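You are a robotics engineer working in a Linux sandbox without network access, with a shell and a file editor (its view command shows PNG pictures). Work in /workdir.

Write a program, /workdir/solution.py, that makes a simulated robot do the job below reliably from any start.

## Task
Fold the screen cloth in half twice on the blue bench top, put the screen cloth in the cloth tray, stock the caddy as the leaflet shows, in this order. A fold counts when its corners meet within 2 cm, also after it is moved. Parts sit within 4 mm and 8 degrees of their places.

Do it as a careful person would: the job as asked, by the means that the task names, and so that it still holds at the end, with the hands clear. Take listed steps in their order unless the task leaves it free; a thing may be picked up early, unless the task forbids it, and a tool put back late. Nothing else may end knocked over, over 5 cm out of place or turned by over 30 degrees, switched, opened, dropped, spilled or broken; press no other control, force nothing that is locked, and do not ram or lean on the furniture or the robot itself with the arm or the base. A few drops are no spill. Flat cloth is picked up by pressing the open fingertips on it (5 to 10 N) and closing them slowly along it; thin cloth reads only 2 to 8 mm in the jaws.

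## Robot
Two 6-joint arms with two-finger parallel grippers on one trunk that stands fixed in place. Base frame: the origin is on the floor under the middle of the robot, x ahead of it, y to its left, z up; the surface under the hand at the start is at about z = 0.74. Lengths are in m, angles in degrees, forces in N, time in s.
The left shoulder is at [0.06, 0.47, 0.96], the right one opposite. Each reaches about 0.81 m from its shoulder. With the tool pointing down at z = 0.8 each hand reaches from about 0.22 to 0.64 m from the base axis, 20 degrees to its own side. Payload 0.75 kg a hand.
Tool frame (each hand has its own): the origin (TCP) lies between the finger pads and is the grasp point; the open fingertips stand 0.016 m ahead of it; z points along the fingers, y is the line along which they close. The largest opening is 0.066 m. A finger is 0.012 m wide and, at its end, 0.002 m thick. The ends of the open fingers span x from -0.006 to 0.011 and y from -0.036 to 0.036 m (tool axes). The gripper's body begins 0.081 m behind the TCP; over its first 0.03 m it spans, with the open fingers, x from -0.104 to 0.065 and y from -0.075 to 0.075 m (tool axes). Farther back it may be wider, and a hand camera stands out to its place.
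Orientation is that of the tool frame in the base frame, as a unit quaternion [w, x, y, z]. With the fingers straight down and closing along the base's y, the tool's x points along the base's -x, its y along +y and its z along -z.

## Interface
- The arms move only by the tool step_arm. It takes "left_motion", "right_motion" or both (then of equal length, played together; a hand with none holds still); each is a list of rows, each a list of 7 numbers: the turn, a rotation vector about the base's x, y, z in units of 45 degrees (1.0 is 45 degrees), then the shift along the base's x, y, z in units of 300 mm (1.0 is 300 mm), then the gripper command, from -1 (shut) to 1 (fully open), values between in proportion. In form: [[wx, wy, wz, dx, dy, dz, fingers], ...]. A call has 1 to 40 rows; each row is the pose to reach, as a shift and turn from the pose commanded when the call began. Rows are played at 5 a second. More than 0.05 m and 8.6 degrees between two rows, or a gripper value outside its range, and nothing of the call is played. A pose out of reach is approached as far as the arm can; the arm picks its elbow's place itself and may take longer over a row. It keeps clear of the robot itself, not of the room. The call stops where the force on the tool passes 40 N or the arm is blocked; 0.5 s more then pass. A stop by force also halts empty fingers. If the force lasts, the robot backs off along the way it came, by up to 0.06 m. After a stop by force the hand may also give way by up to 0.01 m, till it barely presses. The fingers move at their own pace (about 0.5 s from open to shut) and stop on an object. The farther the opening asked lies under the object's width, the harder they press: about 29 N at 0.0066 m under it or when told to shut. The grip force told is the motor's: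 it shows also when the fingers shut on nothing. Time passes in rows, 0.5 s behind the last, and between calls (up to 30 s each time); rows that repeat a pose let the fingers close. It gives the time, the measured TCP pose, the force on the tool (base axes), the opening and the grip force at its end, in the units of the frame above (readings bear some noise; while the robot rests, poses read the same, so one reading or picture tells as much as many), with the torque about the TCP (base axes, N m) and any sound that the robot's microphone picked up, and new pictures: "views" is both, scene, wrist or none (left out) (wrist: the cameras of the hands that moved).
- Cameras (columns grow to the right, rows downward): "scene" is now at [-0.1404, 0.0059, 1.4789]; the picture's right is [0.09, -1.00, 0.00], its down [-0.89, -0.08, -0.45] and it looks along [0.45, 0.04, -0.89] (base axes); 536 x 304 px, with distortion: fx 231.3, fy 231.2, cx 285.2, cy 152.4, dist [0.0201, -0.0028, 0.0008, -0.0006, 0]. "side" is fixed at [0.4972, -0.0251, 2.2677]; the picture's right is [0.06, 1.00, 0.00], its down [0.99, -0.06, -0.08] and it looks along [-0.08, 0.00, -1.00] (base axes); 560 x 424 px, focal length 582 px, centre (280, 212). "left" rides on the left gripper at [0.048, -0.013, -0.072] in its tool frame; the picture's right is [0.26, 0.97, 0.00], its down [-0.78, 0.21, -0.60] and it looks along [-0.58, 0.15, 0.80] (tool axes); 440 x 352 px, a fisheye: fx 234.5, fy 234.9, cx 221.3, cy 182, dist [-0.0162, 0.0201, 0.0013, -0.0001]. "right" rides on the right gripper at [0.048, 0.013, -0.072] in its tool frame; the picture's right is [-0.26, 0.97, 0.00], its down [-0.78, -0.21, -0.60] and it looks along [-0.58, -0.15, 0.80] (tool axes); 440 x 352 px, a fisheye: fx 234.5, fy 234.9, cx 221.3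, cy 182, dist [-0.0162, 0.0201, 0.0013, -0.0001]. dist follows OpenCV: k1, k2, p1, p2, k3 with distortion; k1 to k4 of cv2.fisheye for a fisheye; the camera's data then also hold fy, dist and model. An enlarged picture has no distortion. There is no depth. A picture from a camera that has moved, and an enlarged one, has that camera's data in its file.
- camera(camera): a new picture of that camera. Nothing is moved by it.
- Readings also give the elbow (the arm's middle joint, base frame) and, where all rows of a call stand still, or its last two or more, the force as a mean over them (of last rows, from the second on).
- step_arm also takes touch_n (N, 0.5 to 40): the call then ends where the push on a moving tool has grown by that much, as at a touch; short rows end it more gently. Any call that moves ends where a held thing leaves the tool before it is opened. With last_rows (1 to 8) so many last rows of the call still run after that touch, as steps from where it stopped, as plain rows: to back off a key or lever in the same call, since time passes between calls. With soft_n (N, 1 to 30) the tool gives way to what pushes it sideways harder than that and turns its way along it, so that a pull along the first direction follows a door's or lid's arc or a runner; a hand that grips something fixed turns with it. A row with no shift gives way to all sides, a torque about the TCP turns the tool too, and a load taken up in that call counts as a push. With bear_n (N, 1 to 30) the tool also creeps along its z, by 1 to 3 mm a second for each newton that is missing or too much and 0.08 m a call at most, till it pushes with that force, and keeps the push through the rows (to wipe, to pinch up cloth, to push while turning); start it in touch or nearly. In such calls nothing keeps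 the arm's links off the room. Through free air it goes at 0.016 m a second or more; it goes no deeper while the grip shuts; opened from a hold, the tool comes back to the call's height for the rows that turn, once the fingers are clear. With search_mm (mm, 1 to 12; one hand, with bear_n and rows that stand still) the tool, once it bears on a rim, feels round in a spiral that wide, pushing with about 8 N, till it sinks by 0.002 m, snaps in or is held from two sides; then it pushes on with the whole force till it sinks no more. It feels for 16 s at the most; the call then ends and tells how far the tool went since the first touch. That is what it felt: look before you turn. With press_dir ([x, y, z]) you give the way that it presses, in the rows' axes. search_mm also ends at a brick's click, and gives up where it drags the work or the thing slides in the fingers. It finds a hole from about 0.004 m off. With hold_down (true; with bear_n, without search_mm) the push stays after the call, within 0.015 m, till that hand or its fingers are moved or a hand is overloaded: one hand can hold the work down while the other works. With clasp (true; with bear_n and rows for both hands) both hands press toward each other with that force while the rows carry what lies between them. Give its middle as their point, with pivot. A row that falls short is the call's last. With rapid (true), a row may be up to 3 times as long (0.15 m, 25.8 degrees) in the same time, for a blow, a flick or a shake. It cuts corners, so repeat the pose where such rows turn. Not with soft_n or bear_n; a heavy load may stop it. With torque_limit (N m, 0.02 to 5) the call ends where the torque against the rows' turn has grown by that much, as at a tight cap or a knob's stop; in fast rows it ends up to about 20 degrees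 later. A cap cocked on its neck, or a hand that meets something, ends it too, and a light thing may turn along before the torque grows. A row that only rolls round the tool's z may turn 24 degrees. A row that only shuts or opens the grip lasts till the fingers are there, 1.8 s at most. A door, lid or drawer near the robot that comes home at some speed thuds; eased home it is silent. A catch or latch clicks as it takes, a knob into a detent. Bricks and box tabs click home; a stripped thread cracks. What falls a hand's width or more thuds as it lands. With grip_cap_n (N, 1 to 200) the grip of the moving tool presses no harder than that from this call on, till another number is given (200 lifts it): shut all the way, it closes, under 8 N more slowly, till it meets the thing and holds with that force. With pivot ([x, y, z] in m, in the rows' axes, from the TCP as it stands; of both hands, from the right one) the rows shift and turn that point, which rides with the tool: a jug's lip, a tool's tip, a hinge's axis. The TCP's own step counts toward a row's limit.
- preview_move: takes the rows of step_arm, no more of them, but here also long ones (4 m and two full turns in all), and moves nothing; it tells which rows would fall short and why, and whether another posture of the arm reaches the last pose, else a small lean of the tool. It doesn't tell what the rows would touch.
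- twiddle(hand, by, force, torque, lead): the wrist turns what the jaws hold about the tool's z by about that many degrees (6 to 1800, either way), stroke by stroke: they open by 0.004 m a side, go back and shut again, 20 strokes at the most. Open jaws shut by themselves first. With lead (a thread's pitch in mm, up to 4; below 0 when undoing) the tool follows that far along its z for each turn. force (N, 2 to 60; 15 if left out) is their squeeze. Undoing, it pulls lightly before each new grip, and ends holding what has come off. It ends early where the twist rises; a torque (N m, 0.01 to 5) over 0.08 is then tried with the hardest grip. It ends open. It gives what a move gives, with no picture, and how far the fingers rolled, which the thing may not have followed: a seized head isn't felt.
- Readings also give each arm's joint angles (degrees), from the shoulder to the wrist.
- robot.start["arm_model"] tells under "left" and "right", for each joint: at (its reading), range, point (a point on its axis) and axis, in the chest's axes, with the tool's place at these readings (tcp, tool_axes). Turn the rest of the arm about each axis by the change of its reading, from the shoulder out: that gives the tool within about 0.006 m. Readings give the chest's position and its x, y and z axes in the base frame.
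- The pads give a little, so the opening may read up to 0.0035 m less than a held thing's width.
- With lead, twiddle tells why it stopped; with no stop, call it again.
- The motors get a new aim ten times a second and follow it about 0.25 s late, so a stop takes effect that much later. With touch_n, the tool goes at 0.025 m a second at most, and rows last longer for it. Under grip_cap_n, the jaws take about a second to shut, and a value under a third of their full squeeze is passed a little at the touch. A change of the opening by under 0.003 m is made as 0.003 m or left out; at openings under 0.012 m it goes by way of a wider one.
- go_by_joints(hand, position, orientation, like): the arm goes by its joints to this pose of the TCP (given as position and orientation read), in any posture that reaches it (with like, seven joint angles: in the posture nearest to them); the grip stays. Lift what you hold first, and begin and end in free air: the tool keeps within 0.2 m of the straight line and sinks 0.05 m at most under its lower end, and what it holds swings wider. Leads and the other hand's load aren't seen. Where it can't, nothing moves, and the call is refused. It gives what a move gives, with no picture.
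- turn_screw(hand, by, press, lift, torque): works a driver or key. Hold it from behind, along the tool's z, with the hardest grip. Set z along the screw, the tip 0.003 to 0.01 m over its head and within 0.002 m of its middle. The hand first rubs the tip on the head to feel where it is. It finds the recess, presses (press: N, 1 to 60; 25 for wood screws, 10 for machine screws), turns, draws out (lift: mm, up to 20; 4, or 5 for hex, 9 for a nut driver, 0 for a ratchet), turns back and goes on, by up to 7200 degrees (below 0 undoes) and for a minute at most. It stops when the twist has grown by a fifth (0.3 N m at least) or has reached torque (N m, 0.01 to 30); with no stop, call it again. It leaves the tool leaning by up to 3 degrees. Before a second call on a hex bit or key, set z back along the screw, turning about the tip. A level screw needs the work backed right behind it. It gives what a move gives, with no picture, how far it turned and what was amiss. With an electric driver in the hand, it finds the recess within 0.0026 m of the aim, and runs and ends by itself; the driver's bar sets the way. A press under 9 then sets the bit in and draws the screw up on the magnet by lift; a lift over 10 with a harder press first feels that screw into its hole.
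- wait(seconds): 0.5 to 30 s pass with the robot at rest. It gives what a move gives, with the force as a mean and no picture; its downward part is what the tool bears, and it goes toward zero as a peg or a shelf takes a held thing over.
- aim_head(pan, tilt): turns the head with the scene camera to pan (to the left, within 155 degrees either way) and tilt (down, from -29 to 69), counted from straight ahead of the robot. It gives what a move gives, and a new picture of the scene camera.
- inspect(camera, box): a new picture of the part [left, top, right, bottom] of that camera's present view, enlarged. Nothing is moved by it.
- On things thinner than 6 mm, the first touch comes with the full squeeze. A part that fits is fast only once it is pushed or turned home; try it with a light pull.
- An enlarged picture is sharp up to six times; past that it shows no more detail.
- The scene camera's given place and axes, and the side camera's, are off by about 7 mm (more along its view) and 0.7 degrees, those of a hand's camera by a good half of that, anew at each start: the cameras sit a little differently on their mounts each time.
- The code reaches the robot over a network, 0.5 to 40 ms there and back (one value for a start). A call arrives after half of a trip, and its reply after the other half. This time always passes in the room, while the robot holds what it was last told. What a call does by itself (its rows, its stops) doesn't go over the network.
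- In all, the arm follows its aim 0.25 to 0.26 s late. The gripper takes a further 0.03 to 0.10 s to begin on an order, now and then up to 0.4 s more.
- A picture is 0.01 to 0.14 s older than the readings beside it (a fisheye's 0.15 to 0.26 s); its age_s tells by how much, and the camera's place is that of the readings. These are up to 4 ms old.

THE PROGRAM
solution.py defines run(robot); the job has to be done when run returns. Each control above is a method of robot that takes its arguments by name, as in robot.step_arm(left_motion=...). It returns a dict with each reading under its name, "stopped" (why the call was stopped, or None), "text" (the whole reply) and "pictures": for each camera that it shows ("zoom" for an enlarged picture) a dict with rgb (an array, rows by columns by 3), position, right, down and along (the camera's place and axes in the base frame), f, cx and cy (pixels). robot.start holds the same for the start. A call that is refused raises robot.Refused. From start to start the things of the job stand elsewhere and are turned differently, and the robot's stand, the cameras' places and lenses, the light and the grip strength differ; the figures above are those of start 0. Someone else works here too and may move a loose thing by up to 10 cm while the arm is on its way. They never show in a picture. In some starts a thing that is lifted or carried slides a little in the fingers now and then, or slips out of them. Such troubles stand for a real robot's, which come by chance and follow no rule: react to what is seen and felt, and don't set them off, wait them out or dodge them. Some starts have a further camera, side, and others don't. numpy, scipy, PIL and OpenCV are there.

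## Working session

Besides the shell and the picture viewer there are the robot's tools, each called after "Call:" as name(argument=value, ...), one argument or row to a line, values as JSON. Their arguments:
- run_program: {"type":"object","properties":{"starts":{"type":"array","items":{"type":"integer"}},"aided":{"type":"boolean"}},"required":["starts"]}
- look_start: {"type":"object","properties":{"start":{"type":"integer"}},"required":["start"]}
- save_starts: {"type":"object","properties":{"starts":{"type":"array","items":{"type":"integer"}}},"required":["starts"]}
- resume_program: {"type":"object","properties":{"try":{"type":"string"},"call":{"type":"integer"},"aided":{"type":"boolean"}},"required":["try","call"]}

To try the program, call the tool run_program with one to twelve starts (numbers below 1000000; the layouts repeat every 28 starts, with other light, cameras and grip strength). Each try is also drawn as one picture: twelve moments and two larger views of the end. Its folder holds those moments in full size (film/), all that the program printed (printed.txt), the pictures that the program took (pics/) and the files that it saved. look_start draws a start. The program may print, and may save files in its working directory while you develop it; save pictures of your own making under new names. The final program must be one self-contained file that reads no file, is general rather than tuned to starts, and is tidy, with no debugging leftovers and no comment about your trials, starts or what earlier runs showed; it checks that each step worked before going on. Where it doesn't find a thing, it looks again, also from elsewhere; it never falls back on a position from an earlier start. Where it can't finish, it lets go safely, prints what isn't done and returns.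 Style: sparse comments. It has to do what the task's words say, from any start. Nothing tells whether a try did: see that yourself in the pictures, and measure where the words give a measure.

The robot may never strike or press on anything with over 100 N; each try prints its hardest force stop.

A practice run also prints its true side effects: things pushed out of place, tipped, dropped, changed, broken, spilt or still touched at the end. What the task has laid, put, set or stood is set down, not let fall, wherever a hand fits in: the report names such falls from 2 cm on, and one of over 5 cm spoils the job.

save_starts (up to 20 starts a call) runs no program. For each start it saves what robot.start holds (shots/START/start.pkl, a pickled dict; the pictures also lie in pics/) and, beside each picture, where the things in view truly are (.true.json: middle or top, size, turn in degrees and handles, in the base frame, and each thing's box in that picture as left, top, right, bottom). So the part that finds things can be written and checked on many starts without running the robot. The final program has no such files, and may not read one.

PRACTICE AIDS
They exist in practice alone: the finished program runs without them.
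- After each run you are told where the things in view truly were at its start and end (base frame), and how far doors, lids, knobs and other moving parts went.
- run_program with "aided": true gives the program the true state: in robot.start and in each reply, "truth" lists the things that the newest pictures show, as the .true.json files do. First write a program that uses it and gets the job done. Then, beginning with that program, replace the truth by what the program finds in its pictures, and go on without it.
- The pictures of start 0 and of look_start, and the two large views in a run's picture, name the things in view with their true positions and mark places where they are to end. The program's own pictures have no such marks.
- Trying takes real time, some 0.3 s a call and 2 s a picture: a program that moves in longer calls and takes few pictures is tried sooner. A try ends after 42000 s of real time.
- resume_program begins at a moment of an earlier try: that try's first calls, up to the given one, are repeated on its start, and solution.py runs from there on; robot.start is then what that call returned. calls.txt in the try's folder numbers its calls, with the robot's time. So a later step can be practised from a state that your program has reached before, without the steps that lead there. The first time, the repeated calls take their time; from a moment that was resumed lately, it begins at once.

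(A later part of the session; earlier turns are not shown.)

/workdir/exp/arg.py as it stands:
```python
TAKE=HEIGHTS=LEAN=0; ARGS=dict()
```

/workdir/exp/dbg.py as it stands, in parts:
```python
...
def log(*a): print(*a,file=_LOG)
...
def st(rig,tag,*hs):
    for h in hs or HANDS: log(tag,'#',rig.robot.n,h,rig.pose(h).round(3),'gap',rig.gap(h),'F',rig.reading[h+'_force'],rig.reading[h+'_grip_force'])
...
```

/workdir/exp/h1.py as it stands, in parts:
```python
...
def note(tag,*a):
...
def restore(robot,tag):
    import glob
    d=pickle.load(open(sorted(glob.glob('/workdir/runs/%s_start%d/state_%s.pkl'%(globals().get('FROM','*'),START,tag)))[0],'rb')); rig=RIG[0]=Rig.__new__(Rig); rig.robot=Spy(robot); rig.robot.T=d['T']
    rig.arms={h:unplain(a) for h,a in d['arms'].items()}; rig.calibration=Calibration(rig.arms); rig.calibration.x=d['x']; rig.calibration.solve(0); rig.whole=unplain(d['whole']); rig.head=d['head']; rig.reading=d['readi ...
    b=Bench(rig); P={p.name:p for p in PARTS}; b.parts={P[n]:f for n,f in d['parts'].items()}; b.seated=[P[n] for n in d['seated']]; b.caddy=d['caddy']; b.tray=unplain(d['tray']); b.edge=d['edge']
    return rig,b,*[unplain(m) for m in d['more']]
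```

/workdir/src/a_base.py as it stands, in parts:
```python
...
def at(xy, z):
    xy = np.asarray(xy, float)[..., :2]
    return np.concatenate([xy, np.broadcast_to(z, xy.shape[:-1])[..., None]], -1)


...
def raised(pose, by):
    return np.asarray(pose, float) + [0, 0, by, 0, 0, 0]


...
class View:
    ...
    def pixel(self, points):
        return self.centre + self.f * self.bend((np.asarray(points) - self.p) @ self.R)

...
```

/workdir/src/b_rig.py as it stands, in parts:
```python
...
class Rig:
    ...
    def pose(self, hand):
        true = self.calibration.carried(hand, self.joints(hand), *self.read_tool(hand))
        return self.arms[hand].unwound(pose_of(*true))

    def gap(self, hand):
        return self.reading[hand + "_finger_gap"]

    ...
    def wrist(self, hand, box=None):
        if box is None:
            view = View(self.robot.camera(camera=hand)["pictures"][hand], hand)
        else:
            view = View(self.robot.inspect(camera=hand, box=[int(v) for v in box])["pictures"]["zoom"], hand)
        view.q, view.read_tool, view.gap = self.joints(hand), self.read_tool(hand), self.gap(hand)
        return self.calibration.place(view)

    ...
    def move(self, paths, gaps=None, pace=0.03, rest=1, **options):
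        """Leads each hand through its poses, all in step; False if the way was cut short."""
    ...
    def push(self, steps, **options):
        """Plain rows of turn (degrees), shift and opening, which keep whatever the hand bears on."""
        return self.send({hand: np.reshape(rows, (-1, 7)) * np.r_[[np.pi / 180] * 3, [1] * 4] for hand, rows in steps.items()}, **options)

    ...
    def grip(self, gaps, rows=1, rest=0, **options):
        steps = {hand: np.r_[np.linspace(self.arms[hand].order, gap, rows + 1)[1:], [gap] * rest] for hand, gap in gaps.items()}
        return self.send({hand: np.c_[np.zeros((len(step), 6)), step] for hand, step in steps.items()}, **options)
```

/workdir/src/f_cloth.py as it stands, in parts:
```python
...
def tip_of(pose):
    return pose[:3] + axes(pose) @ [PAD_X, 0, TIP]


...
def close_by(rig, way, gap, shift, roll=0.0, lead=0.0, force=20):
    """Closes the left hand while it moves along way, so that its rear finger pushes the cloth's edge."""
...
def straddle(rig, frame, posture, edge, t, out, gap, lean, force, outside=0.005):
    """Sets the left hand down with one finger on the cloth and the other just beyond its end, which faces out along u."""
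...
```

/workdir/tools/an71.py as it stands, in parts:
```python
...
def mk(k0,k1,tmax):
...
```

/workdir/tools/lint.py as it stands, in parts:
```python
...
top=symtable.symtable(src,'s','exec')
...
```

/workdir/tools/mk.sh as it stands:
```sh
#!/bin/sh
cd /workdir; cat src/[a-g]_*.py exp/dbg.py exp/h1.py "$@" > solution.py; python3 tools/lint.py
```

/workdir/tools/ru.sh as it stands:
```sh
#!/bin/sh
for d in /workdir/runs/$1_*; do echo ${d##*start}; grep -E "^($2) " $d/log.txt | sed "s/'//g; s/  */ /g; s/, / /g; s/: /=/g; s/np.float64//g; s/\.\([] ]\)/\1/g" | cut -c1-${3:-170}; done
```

Call:
run_program(
  starts=[193,221,200,209,198,207],
  aided=true,
)

```text
start 193: the program ran to its end; ended at 418 s after 232 calls; force stops 0; side effects: none; picture: runs/084_start193/film.png
truly, at the start (base frame, m): screen cloth middle [0.437, 0.023, 0.741], its own corners [[0.287, 0.172, 0.741], [0.287, -0.126, 0.741], [0.586, -0.121, 0.742], [0.584, 0.168, 0.741]], 99% lying open; blue bench top top [0.535, 0.025, 0.74], turned -90.0 degrees; cloth tray inside top [0.385, 0.36, 0.744], turned -90.0 degrees; cleaning caddy middle [0.483, -0.249, 0.754], turned 74.0 degrees; solvent bottle middle [0.263, -0.158, 0.793], turned -45.0 degrees; screen spray middle [0.26, -0.321, 0.794], turned 25.0 degrees; finger cot tube middle [0.355, -0.44, 0.775], turned -103.0 degrees; air blower middle [0.24, -0.394, 0.794], turned 101.0 degrees; swab tube middle [0.279, -0.258, 0.783], turned -22.0 degrees; lens brush middle [0.348, -0.358, 0.78], turned 124.0 degrees; inspection torch middle [0.37, -0.501, 0.782], turned 43.0 degrees; sticker tub middle [0.337, -0.151, 0.769], turned 112.0 degrees; cloth tray middle [0.385, 0.36, 0.752], turned -90.0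 degrees; leaflet middle [0.746, -0.27, 0.873], turned -92.0 degrees
truly, at the end (base frame, m): screen cloth middle [0.381, 0.397, 0.749], its own corners [[0.453, 0.319, 0.747], [0.452, 0.319, 0.751], [0.387, 0.46, 0.761], [0.45, 0.325, 0.745]], 26% lying open; blue bench top top [0.535, 0.025, 0.74], turned -90.0 degrees; cloth tray inside top [0.385, 0.36, 0.744], turned -90.0 degrees; cleaning caddy middle [0.456, -0.298, 0.754], turned 74.0 degrees; solvent bottle middle [0.263, -0.158, 0.793], turned -45.0 degrees; screen spray middle [0.26, -0.321, 0.794], turned 25.0 degrees; finger cot tube middle [0.355, -0.44, 0.775], turned -103.0 degrees; air blower middle [0.24, -0.394, 0.794], turned 101.0 degrees; swab tube middle [0.279, -0.258, 0.783], turned -22.0 degrees; lens brush middle [0.348, -0.358, 0.78], turned 124.0 degrees; inspection torch middle [0.37, -0.501, 0.782], turned 43.0 degrees; sticker tub middle [0.337, -0.151, 0.769], turned 112.0 degrees; cloth tray middle [0.385, 0.36, 0.752], turned -90.0 degrees; red lead middle [0.342, -0.915, 0.742]; red power plug middle [0.49, -0.88, 0.745], turned -90.0 degrees
Stopped: end. Not done: x.

start 221: the program ran to its end; ended at 408 s after 230 calls; force stops 0; side effects: none; picture: runs/084_start221/film.png
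truly, at the start (base frame, m): screen cloth middle [0.437, 0.023, 0.741], its own corners [[0.287, 0.172, 0.741], [0.287, -0.126, 0.741], [0.586, -0.121, 0.742], [0.584, 0.168, 0.741]], 99% lying open; blue bench top top [0.535, 0.025, 0.74], turned -90.0 degrees; cloth tray inside top [0.385, 0.36, 0.744], turned -90.0 degrees; cleaning caddy middle [0.483, -0.25, 0.754], turned 74.0 degrees; solvent bottle middle [0.263, -0.158, 0.793], turned -45.0 degrees; screen spray middle [0.259, -0.321, 0.794], turned 25.0 degrees; finger cot tube middle [0.354, -0.44, 0.775], turned -103.0 degrees; air blower middle [0.24, -0.394, 0.794], turned 101.0 degrees; swab tube middle [0.278, -0.258, 0.783], turned -22.0 degrees; lens brush middle [0.348, -0.358, 0.78], turned 124.0 degrees; inspection torch middle [0.37, -0.501, 0.782], turned 43.0 degrees; sticker tub middle [0.337, -0.151, 0.769], turned 112.0 degrees; leaflet middle [0.746, -0.27, 0.873], turned -92.0 degrees; cloth tray middle [0.385, 0.36, 0.752], turned -90.0 degrees
truly, at the end (base frame, m): screen cloth middle [0.375, 0.371, 0.75], its own corners [[0.446, 0.307, 0.747], [0.44, 0.357, 0.753], [0.439, 0.289, 0.75], [0.442, 0.314, 0.745]], 27% lying open; blue bench top top [0.535, 0.025, 0.74], turned -90.0 degrees; cloth tray inside top [0.385, 0.36, 0.744], turned -90.0 degrees; cleaning caddy middle [0.365, -0.106, 0.772], turned 103.0 degrees; solvent bottle middle [0.263, -0.158, 0.793], turned -45.0 degrees; screen spray middle [0.259, -0.321, 0.794], turned 25.0 degrees; finger cot tube middle [0.354, -0.44, 0.775], turned -103.0 degrees; air blower middle [0.24, -0.394, 0.794], turned 101.0 degrees; swab tube middle [0.278, -0.258, 0.783], turned -22.0 degrees; lens brush middle [0.337, -0.349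, 0.78], turned 143.0 degrees; inspection torch middle [0.37, -0.501, 0.782], turned 43.0 degrees; sticker tub middle [0.307, -0.124, 0.758], turned 26.0 degrees; cloth tray middle [0.385, 0.36, 0.752], turned -90.0 degrees; red lead middle [0.342, -0.915, 0.742]; red power plug middle [0.49, -0.88, 0.745], turned -90.0 degrees
Stopped: end. Not done: x.

start 200: the program ran to its end; ended at 260 s after 161 calls; force stops 0; side effects: none; picture: runs/084_start200/film.png
truly, at the start (base frame, m): screen cloth middle [0.408, 0.162, 0.741], its own corners [[0.249, 0.301, 0.741], [0.268, 0.004, 0.741], [0.566, 0.028, 0.742], [0.545, 0.316, 0.741]], 100% lying open; blue bench top top [0.535, 0.125, 0.74], turned -90.0 degrees; cloth tray inside top [0.385, 0.46, 0.744], turned -90.0 degrees; cleaning caddy middle [0.465, -0.237, 0.754], turned -92.0 degrees; solvent bottle middle [0.212, -0.112, 0.793], turned -21.0 degrees; screen spray middle [0.48, -0.032, 0.794], turned -90.0 degrees; finger cot tube middle [0.293, -0.414, 0.775], turned 147.0 degrees; air blower middle [0.338, -0.203, 0.794], turned -84.0 degrees; swab tube middle [0.289, -0.329, 0.783], turned 60.0 degrees; lens brush middle [0.314, -0.14, 0.78], turned -93.0 degrees; inspection torch middle [0.256, -0.038, 0.782], turned 156.0 degrees; sticker tub middle [0.225, -0.371, 0.769], turned -43.0 degrees; leaflet middle [0.702, -0.089, 0.873], turned -78.0 degrees; cloth tray middle [0.385, 0.46, 0.752], turned -90.0 degrees
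truly, at the end (base frame, m): screen cloth middle [0.379, 0.49, 0.75], its own corners [[0.456, 0.418, 0.747], [0.462, 0.42, 0.75], [0.367, 0.56, 0.767], [0.452, 0.421, 0.745]], 26% lying open; blue bench top top [0.535, 0.125, 0.74], turned -90.0 degrees; cloth tray inside top [0.385, 0.46, 0.744], turned -90.0 degrees; cleaning caddy middle [0.465, -0.237, 0.754], turned -92.0 degrees; solvent bottle middle [0.212, -0.112, 0.793], turned -21.0 degrees; screen spray middle [0.553, -0.42, 0.794], turned -130.0 degrees; finger cot tube middle [0.293, -0.414, 0.775], turned 147.0 degrees; air blower middle [0.338, -0.203, 0.794], turned -84.0 degrees; swab tube middle [0.289, -0.329, 0.783], turned 60.0 degrees; lens brush middle [0.314, -0.14, 0.78], turned -93.0 degrees; inspection torch middle [0.256, -0.038, 0.782], turned 156.0 degrees; sticker tub middle [0.225, -0.371, 0.769], turned -43.0 degrees; cloth tray middle [0.385, 0.46, 0.752], turned -90.0 degrees; red lead middle [0.342, -0.815, 0.742]; red power plug middle [0.49, -0.78, 0.745], turned -90.0 degrees; red usb plug middle [0.488, -0.85, 0.744], turned -90.0 degrees
Stopped: end. Not done: x.

start 209: the program ran to its end; ended at 219 s after 145 calls; force stops 0; side effects: none; picture: runs/084_start209/film.png
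truly, at the start (base frame, m): screen cloth middle [0.431, 0.151, 0.741], its own corners [[0.252, 0.264, 0.741], [0.317, -0.027, 0.741], [0.608, 0.043, 0.742], [0.543, 0.324, 0.741]], 100% lying open; blue bench top top [0.535, 0.125, 0.74], turned -90.0 degrees; cloth tray inside top [0.385, 0.46, 0.744], turned -90.0 degrees; cleaning caddy middle [0.472, -0.172, 0.754], turned -92.0 degrees; solvent bottle middle [0.342, -0.077, 0.793], turned -86.0 degrees; screen spray middle [0.337, -0.431, 0.794], turned -49.0 degrees; finger cot tube middle [0.345, -0.168, 0.775], turned -21.0 degrees; air blower middle [0.256, -0.334, 0.794], turned 72.0 degrees; swab tube middle [0.23, -0.096, 0.783], turned 22.0 degrees; lens brush middle [0.288, -0.23, 0.78], turned -86.0 degrees; inspection torch middle [0.328, -0.281, 0.782], turned 94.0 degrees; sticker tub middle [0.421, -0.399, 0.769], turned 11.0 degrees; leaflet middle [0.735, -0.096, 0.873], turned -96.0 degrees
truly, at the end (base frame, m): screen cloth middle [0.38, 0.478, 0.748], its own corners [[0.453, 0.411, 0.746], [0.456, 0.412, 0.754], [0.453, 0.415, 0.759], [0.447, 0.413, 0.745]], 27% lying open; blue bench top top [0.535, 0.125, 0.74], turned -90.0 degrees; cloth tray inside top [0.385, 0.46, 0.744], turned -90.0 degrees; cleaning caddy middle [0.472, -0.172, 0.754], turned -92.0 degrees; solvent bottle middle [0.342, -0.077, 0.793], turned -86.0 degrees; screen spray middle [0.337, -0.431, 0.794], turned -49.0 degrees; finger cot tube middle [0.345, -0.168, 0.775], turned -21.0 degrees; air blower middle [0.256, -0.334, 0.794], turned 72.0 degrees; swab tube middle [0.23, -0.096, 0.783], turned 22.0 degrees; lens brush middle [0.288, -0.23, 0.78], turned -86.0 degrees; inspection torch middle [0.328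, -0.281, 0.782], turned 94.0 degrees; sticker tub middle [0.421, -0.399, 0.769], turned 11.0 degrees; cloth tray middle [0.385, 0.46, 0.752], turned -90.0 degrees; red lead middle [0.342, -0.815, 0.742]; red power plug middle [0.49, -0.78, 0.745], turned -90.0 degrees; red usb plug middle [0.488, -0.85, 0.744], turned -90.0 degrees
Stopped: end. Not done: x.

start 198: the program ran to its end; ended at 213 s after 141 calls; force stops 0; side effects: none; picture: runs/084_start198/film.png
truly, at the start (base frame, m): screen cloth middle [0.481, -0.008, 0.741], its own corners [[0.313, 0.12, 0.741], [0.352, -0.175, 0.741], [0.647, -0.131, 0.742], [0.608, 0.154, 0.741]], 100% lying open; blue bench top top [0.585, -0.025, 0.74], turned -90.0 degrees; cloth tray inside top [0.435, 0.31, 0.744], turned -90.0 degrees; cleaning caddy middle [0.577, -0.279, 0.754], turned -90.0 degrees; solvent bottle middle [0.414, -0.362, 0.793], turned -158.0 degrees; screen spray middle [0.302, -0.28, 0.794], turned 130.0 degrees; finger cot tube middle [0.563, -0.492, 0.775], turned -1.0 degrees; air blower middle [0.291, -0.413, 0.794], turned 99.0 degrees; swab tube middle [0.467, -0.485, 0.783], turned -121.0 degrees; lens brush middle [0.428, -0.276, 0.78], turned -69.0 degrees; inspection torch middle [0.362, -0.579, 0.782], turned 43.0 degrees; sticker tub middle [0.374, -0.207, 0.769], turned -63.0 degrees; cloth tray middle [0.435, 0.31, 0.752], turned -90.0 degrees
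truly, at the end (base frame, m): screen cloth middle [0.429, 0.339, 0.749], its own corners [[0.503, 0.262, 0.746], [0.499, 0.258, 0.752], [0.43, 0.412, 0.76], [0.498, 0.266, 0.745]], 24% lying open; blue bench top top [0.585, -0.025, 0.74], turned -90.0 degrees; cloth tray inside top [0.435, 0.31, 0.744], turned -90.0 degrees; cleaning caddy middle [0.577, -0.279, 0.754], turned -90.0 degrees; solvent bottle middle [0.414, -0.362, 0.793], turned -158.0 degrees; screen spray middle [0.302, -0.28, 0.794], turned 130.0 degrees; finger cot tube middle [0.563, -0.492, 0.775], turned -1.0 degrees; air blower middle [0.291, -0.413, 0.794], turned 99.0 degrees; swab tube middle [0.467, -0.485, 0.783], turned -121.0 degrees; lens brush middle [0.428, -0.276, 0.78], turned -69.0 degrees; inspection torch middle [0.362, -0.579, 0.782], turned 43.0 degrees; sticker tub middle [0.374, -0.207, 0.769], turned -63.0 degrees; cloth tray middle [0.435, 0.31, 0.752], turned -90.0 degrees
Stopped: end. Not done: x.

start 207: the program ran to its end; ended at 218 s after 143 calls; force stops 0; side effects: none; picture: runs/084_start207/film.png
truly, at the start (base frame, m): screen cloth middle [0.395, 0.195, 0.741], its own corners [[0.235, 0.333, 0.741], [0.256, 0.036, 0.741], [0.554, 0.062, 0.742], [0.531, 0.35, 0.741]], 100% lying open; blue bench top top [0.535, 0.175, 0.74], turned -90.0 degrees; cloth tray inside top [0.385, 0.51, 0.744], turned -90.0 degrees; cleaning caddy middle [0.422, -0.049, 0.754], turned -177.0 degrees; solvent bottle middle [0.464, -0.297, 0.793], turned -41.0 degrees; screen spray middle [0.249, -0.109, 0.794], turned -102.0 degrees; finger cot tube middle [0.285, -0.393, 0.775], turned -169.0 degrees; air blower middle [0.25, -0.183, 0.794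], turned -151.0 degrees; swab tube middle [0.261, -0.28, 0.783], turned -174.0 degrees; lens brush middle [0.224, -0.006, 0.78], turned 94.0 degrees; inspection torch middle [0.389, -0.315, 0.782], turned -103.0 degrees; sticker tub middle [0.361, -0.199, 0.769], turned 160.0 degrees; cloth tray middle [0.385, 0.51, 0.752], turned -90.0 degrees
truly, at the end (base frame, m): screen cloth middle [0.38, 0.537, 0.748], its own corners [[0.447, 0.463, 0.746], [0.448, 0.462, 0.754], [0.448, 0.468, 0.758], [0.441, 0.465, 0.745]], 26% lying open; blue bench top top [0.535, 0.175, 0.74], turned -90.0 degrees; cloth tray inside top [0.385, 0.51, 0.744], turned -90.0 degrees; cleaning caddy middle [0.422, -0.049, 0.754], turned -177.0 degrees; solvent bottle middle [0.464, -0.297, 0.793], turned -41.0 degrees; screen spray middle [0.249, -0.109, 0.794], turned -102.0 degrees; finger cot tube middle [0.285, -0.393, 0.775], turned -169.0 degrees; air blower middle [0.25, -0.183, 0.794], turned -151.0 degrees; swab tube middle [0.261, -0.28, 0.783], turned -174.0 degrees; lens brush middle [0.224, -0.006, 0.78], turned 94.0 degrees; inspection torch middle [0.389, -0.315, 0.782], turned -103.0 degrees; sticker tub middle [0.361, -0.199, 0.769], turned 160.0 degrees; cloth tray middle [0.385, 0.51, 0.752], turned -90.0 degrees; red lead middle [0.342, -0.765, 0.742]; red power plug middle [0.49, -0.73, 0.745], turned -90.0 degrees; red usb plug middle [0.488, -0.8, 0.744], turned -90.0 degrees
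Stopped: end. Not done: x.
```

```bash
cd /workdir; tools/ru.sh 084 'C (f1|take|f2|seen|drawn|down)|N (down|land|closed|pinch|slid|web)|STOP|SHORT|SAVE strip|FAILED' 125 | sed 's/^[NC] //; s/ c3,c2.*//; s/ top [0-9]* c3 ([^)]*)//'
```

```text
193
web #43 22.9 [ -0 -25]
slid #44 [-4.6 10 8.2] [17.3 18.1 -9.9] [-1.8 2.1 17.9]
web #65 22.9 [ -0 -25]
slid #66 [-5.5 12 10.5] [17.9 20.0 -10.1] [-5.5 5.6 15.9]
web #88 22.9 [ -0 -25]
slid #89 [-5.1 10 9.9] [16.6 17.5 -9.3] [-3.2 3.3 17.7]
web #112 22.9 [ -0 -25]
slid #113 [-3.7 12.5 11.4] [16.4 18.9 -9.3] [-4.3 2.8 19.1]
down #135 [ 0.6 -1.1] [-1.5 0.2]
pinch #138 [0.0024 0.0024] [ 0.6 -1.1] [-1.5 0.1] -0.0 0.9
f1 #147 (7 6 2) (5 3 2)
SAVE strip 151
land #157 [-6.4 4.7] -6.7 4.0 2.6
closed #158 9.7
take #160 (3 6 1) (41 10 74)
f2 #170 (4 6 1) (1 -0 9) (-154 -64 7) max 173 
seen #192 (4 6 1) (2 1 7) (-153 -64 7) max 172 [121.6 64.9] [-1.8 -3.5] 0.0 1.8
land #201 [-9.7 -7 ] -10.0 2.8 -5.1
down #207 (5 3 2) (5 1 7) (-92 -56 33) max 118 5.3
seen #226 (6 3 2) (6 2 6) (-135 -64 16) max 156 [60.5 71.3] [ 1.3 -1 ] 0.0 2.4
FAILED #228 end
198
down #44 [-0.3 -0.2] [-0.9 -0.1]
pinch #46 [0.0022 0.0026] [-1.2 0.5] [-0.2 -1.4] -0.0 1.3
f1 #55 (5 6 1) (5 7 0)
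SAVE strip 59
land #65 [-5 3.9] None 3.1 2.8
closed #66 9.6
take #68 (2 7 0) (36 10 74)
f2 #78 (2 7 0) (-3 -1 17) (-159 -67 2) max 177 
seen #103 (2 7 0) (3 0 8) (-159 -67 1) max 177 [133.7 69.7] [-0.2 -7.3] 0.0 4.3
land #112 [-8.4 -4.7] -8.5 3.2 -5.3
down #118 (3 5 1) (7 1 8) (-103 -72 34) max 135 5.2
seen #135 (4 5 1) (8 1 7) (-146 -68 15) max 169 [73.3 69.5] [ 1.8 -4.5] 0.0 2.3
FAILED #137 end
200
down #59 [ 1.3 -0.7] [ 1.2 -0.1]
pinch #63 [0.0024 0.0024] [ 1.3 -0.6] [ 3.1 -1.1] 19.5 4.4
f1 #72 (3 5 1) (1 2 2)
SAVE strip 76
land #85 [-5.8 3.6] None 3.3 2.5
closed #86 10.8
take #88 (-0 7 1) (34 12 74)
f2 #98 (1 6 1) (3 6 12) (-139 -75 16) max 164 
seen #122 (2 6 1) (6 7 7) (-139 -75 16) max 167 [72.3 74.3] [-0.3 -0.5] 1.8 2.7
land #131 [-10 -5.1] -11.5 1.8 -5.1
down #137 (3 4 2) (1 9 6) (-88 -78 42) max 130 5.7
seen #155 (3 4 2) (1 10 5) (-139 -85 22) max 170 [65.3 80 ] [-1 -0.5] 1.1 2.5
FAILED #157 end
207
down #45 [ 0.7 -0.3] [-0.4 -1 ]
pinch #48 [0.0025 0.0025] [0.5 0.2] [ 0.2 -2 ] 19.5 2.4
f1 #57 (3 7 1) (1 3 1)
SAVE strip 61
land #66 [-6.3 4.3] -6.2 3.0 2.6
closed #67 9.2
take #69 (-0 7 1) (-1 1 8)
f2 #79 (-0 7 0) (-2 7 14) (-12 5 20) max 24 
seen #104 (0 8 1) (1 8 10) (-4 8 14) max 16 [110.8 70.5] [-5.8 -1.5] 0.0 5.9
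land #113 [-10 -4.9] -10.2 1.0 -4.9
down #119 (1 5 1) (2 6 9) (-2 7 14) max 16 3.7
seen #137 (2 6 1) (3 7 9) (-3 7 13) max 15 [68.8 65.5] [-5.5 -2 ] 0.0 5.6
FAILED #139 end
209
down #47 [2.1 0.6] [ 2.4 -2.2]
pinch #50 [0.0026 0.0022] [ 1.5 -0.5] [ 3.4 -2.8] 28.5 4.4
f1 #59 (2 8 0) (3 2 1)
SAVE strip 63
land #69 [-3.8 2.8] -3.8 3.5 2.7
closed #70 5.6
take #72 (-1 9 0) (-8 0 6)
f2 #82 (-1 10 0) (-3 12 14) (-12 6 21) max 25 
seen #106 (-1 10 0) (-0 12 9) (-6 7 16) max 19 [130 73.5] [-5.2 -4.8] 0.0 5.5
land #115 [-10.3 -5.5] -10.2 1.6 -5.0
down #121 (2 6 1) (1 9 9) (-2 6 15) max 16 3.7
seen #139 (2 6 1) (1 9 9) (-2 6 14) max 15 [71.3 72 ] [-5.8 -3.3] 0.0 5.8
FAILED #141 end
221
web #43 23.0 [ -0 -25]
slid #44 [-5.7 9.3 7.7] [15.1 16.6 -10.7] [-2.7 2.7 18.9]
web #65 23.0 [ -0 -25]
slid #66 [-5.6 10.5 9.6] [12.3 16.5 -9.7] [-4.2 3.9 14.4]
web #88 23.0 [ -0 -25]
slid #89 [-5.2 11.2 9.3] [16.2 19.6 -11.2] [-3.5 3.0 17.1]
web #109 23.0 [ -0 -25]
slid #110 [-5 10.6 9.3] [15.0 16.7 -10.3] [-5.1 3.8 12.5]
down #131 [ 1.2 -0.1] [-0.2 0.2]
pinch #133 [0.0025 0.0024] [ 0.8 -1 ] [0.2 0.1] -0.0 2.5
f1 #142 (9 4 2) (31 -6 2)
SAVE strip 146
land #153 [-4.8 3.4] -6.1 4.0 2.7
closed #154 2.5
take #156 (8 5 2) (8 -5 1)
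f2 #166 (7 6 2) (-47 -10 12) (-1 -4 18) max 57 
seen #190 (8 5 2) (-46 -10 11) (10 -13 10) max 57 [119.5 57.2] [ 0 -0.5] 0.0 2.5
land #199 [-9.4 -4.8] -7.0 1.7 -5.1
down #205 (7 4 2) (-41 -2 7) (23 -2 7) max 64 3.5
seen #224 (7 4 2) (-43 -2 8) (25 -3 5) max 68 [93 65] [ 1.3 -6.3] 0.0 3.5
FAILED #226 end
```

```bash
cd /workdir
cat tools/arg.sh; cat > exp/e52.py <<'E'
FROM='084'
def tips(rig,tag):
    v=rig.wrist('left'); p=v.pixel(tip_of(rig.pose('left'))); h=75
    z=rig.wrist('left',[p[0]-h*1.25,p[1]-h*1.1,p[0]+h*1.25,p[1]+h*.9]); cv2.imwrite('t_%s.png'%tag,z.rgb[...,::-1].astype(np.uint8))
def run(robot):
    rig,bench,frame,corner=restore(robot,'strip'); gap=A.get('gap',0.044)
    straddle(rig, frame, open_corner, corner[0], corner[1] - A.get('inset',0.024), -1, gap, A.get('lean',2.2), A.get('force',7),A.get('outside',0.005))
    st(rig,'down','left'); shift=gap/2-A.get('back',0.003)
    if A.get('film'):
        for k in range(1,9):
            rig.push({'left':[[0,0,0,*at(frame.u*shift/8,0),gap*(1-k/8)]]*2},grip_cap_n=20); tips(rig,k); st(rig,'k','left')
    else: close_by(rig, frame.u, gap, shift,A.get('ramp',0),A.get('lead',0),A.get('cap',20)); tips(rig,'c')
    g0=rig.gap('left'); st(rig,'closed','left')
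    if g0>0.008: rig.grip({'left':0.0},rest=3,grip_cap_n=200); log('harder',rig.gap('left'),rig.reading['left_grip_force'])
    rig.move({'left':raised(rig.pose('left'),0.035)},pace=0.008); tips(rig,'l')
    note('cloth',frame,'take',g0*1000,rig.gap('left')*1000)
E
cat > tools/arg2.sh <<'E'
#!/bin/sh
cd /workdir; echo "A=dict($2)" > exp/arg.py; tools/mk.sh exp/arg.py exp/$1.py
E
chmod +x tools/arg2.sh; tools/arg2.sh e52 "film=1"
```

```text
#!/bin/sh
cd /workdir; f=$1; shift; echo "TAKE=HEIGHTS=LEAN=0; ARGS=dict($*)" > exp/arg.py; tools/mk.sh exp/$f.py exp/arg.py
```

Call:
resume_program(
  try="084_start198",
  call=59,
  aided=true,
)

```text
start 198: the program ran to its end; ended at 121 s after 34 calls; force stops 0; side effects: cs cloth is still touched; picture: runs/085_start198/film.png
truly, at the start (base frame, m): screen cloth middle [0.481, -0.008, 0.741], its own corners [[0.313, 0.12, 0.741], [0.352, -0.175, 0.741], [0.647, -0.131, 0.742], [0.608, 0.154, 0.741]], 100% lying open; blue bench top top [0.585, -0.025, 0.74], turned -90.0 degrees; cloth tray inside top [0.435, 0.31, 0.744], turned -90.0 degrees; cleaning caddy middle [0.577, -0.279, 0.754], turned -90.0 degrees; solvent bottle middle [0.414, -0.362, 0.793], turned -158.0 degrees; screen spray middle [0.302, -0.28, 0.794], turned 130.0 degrees; finger cot tube middle [0.563, -0.492, 0.775], turned -1.0 degrees; air blower middle [0.291, -0.413, 0.794], turned 99.0 degrees; swab tube middle [0.467, -0.485, 0.783], turned -121.0 degrees; lens brush middle [0.428, -0.276, 0.78], turned -69.0 degrees; inspection torch middle [0.362, -0.579, 0.782], turned 43.0 degrees; sticker tub middle [0.374, -0.207, 0.769], turned -63.0 degrees; cloth tray middle [0.435, 0.31, 0.752], turned -90.0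 degrees
truly, at the end (base frame, m): screen cloth middle [0.409, 0.079, 0.749], its own corners [[0.559, 0.143, 0.741], [0.293, 0.151, 0.784], [0.295, 0.146, 0.78], [0.559, 0.135, 0.741]], 48% lying open; blue bench top top [0.585, -0.025, 0.74], turned -90.0 degrees; cloth tray inside top [0.435, 0.31, 0.744], turned -90.0 degrees; cleaning caddy middle [0.577, -0.279, 0.754], turned -90.0 degrees; solvent bottle middle [0.414, -0.362, 0.793], turned -158.0 degrees; screen spray middle [0.302, -0.28, 0.794], turned 130.0 degrees; finger cot tube middle [0.563, -0.492, 0.775], turned -1.0 degrees; air blower middle [0.291, -0.413, 0.794], turned 99.0 degrees; swab tube middle [0.467, -0.485, 0.783], turned -121.0 degrees; lens brush middle [0.428, -0.276, 0.78], turned -69.0 degrees; inspection torch middle [0.362, -0.579, 0.782], turned 43.0 degrees; sticker tub middle [0.374, -0.207, 0.769], turned -63.0 degrees; cloth tray middle [0.435, 0.31, 0.752], turned -90.0 degrees
```

```bash
cd /workdir && ls && wc -l src/*.py && ls runs | tail -15 && cat runs/085_start198/log.txt | tail -40
```

```text
exp
old
pics
runs
shots
solution.py
src
start0
tools
v
  170 src/a_base.py
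  284 src/b_rig.py
   53 src/c_room.py
  120 src/c_see.py
  250 src/c_things.py
  172 src/d_bench.py
  217 src/e_parts.py
  434 src/f_cloth.py
   51 src/g_run.py
 1751 total
082_start189
082_start191
082_start192
082_start194
082_start195
082_start196
082_start208
083_start165
084_start193
084_start198
084_start200
084_start207
084_start209
084_start221
085_start198
N land #6 [-5.4  4.1] None 3.0 2.7
down # 6 left [  0.275   0.137   0.759 -94.383  21.984   2.696] gap 0.044 F [-3.4, 6.6, 12.8] 0.1
k # 9 left [  0.278   0.137   0.759 -94.476  21.881   2.793] gap 0.0381 F [-7.9, 6.4, 14.6] 0.1
k # 12 left [  0.28    0.137   0.759 -94.416  21.978   2.868] gap 0.0318 F [-7.5, 8.5, 13.2] 0.1
k # 15 left [  0.282   0.137   0.76  -94.642  21.712   2.821] gap 0.0259 F [-8.2, 8.4, 13.3] 0.1
k # 18 left [  0.283   0.137   0.759 -94.747  21.715   2.511] gap 0.0226 F [-8.9, 8.1, 14.2] 0.0
k # 21 left [  0.286   0.136   0.76  -94.415  22.047   2.455] gap 0.0166 F [-5.8, 6.4, 14.5] 0.1
k # 24 left [  0.288   0.136   0.76  -94.573  22.051   2.818] gap 0.0104 F [-8.4, 6.4, 14.1] 0.1
STOP call 25 stopped in row 2 (left hand): the held thing left the tool; the commanded pose is now the measured one
k # 27 left [  0.289   0.135   0.76  -94.649  22.218   2.341] gap 0.0052 F [-1.7, 0.9, 3.3] 19.8
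k # 30 left [  0.289   0.135   0.76  -94.649  22.218   2.341] gap 0.0052 F [-7.3, 4.2, 3.0] 19.5
closed # 30 left [  0.289   0.135   0.76  -94.649  22.218   2.341] gap 0.0052 F [-7.3, 4.2, 3.0] 19.5
C take #33 (-0 8 0) (-2 5 4) c3,c2 (145 61) (-119 57) 5.2 4.8
```

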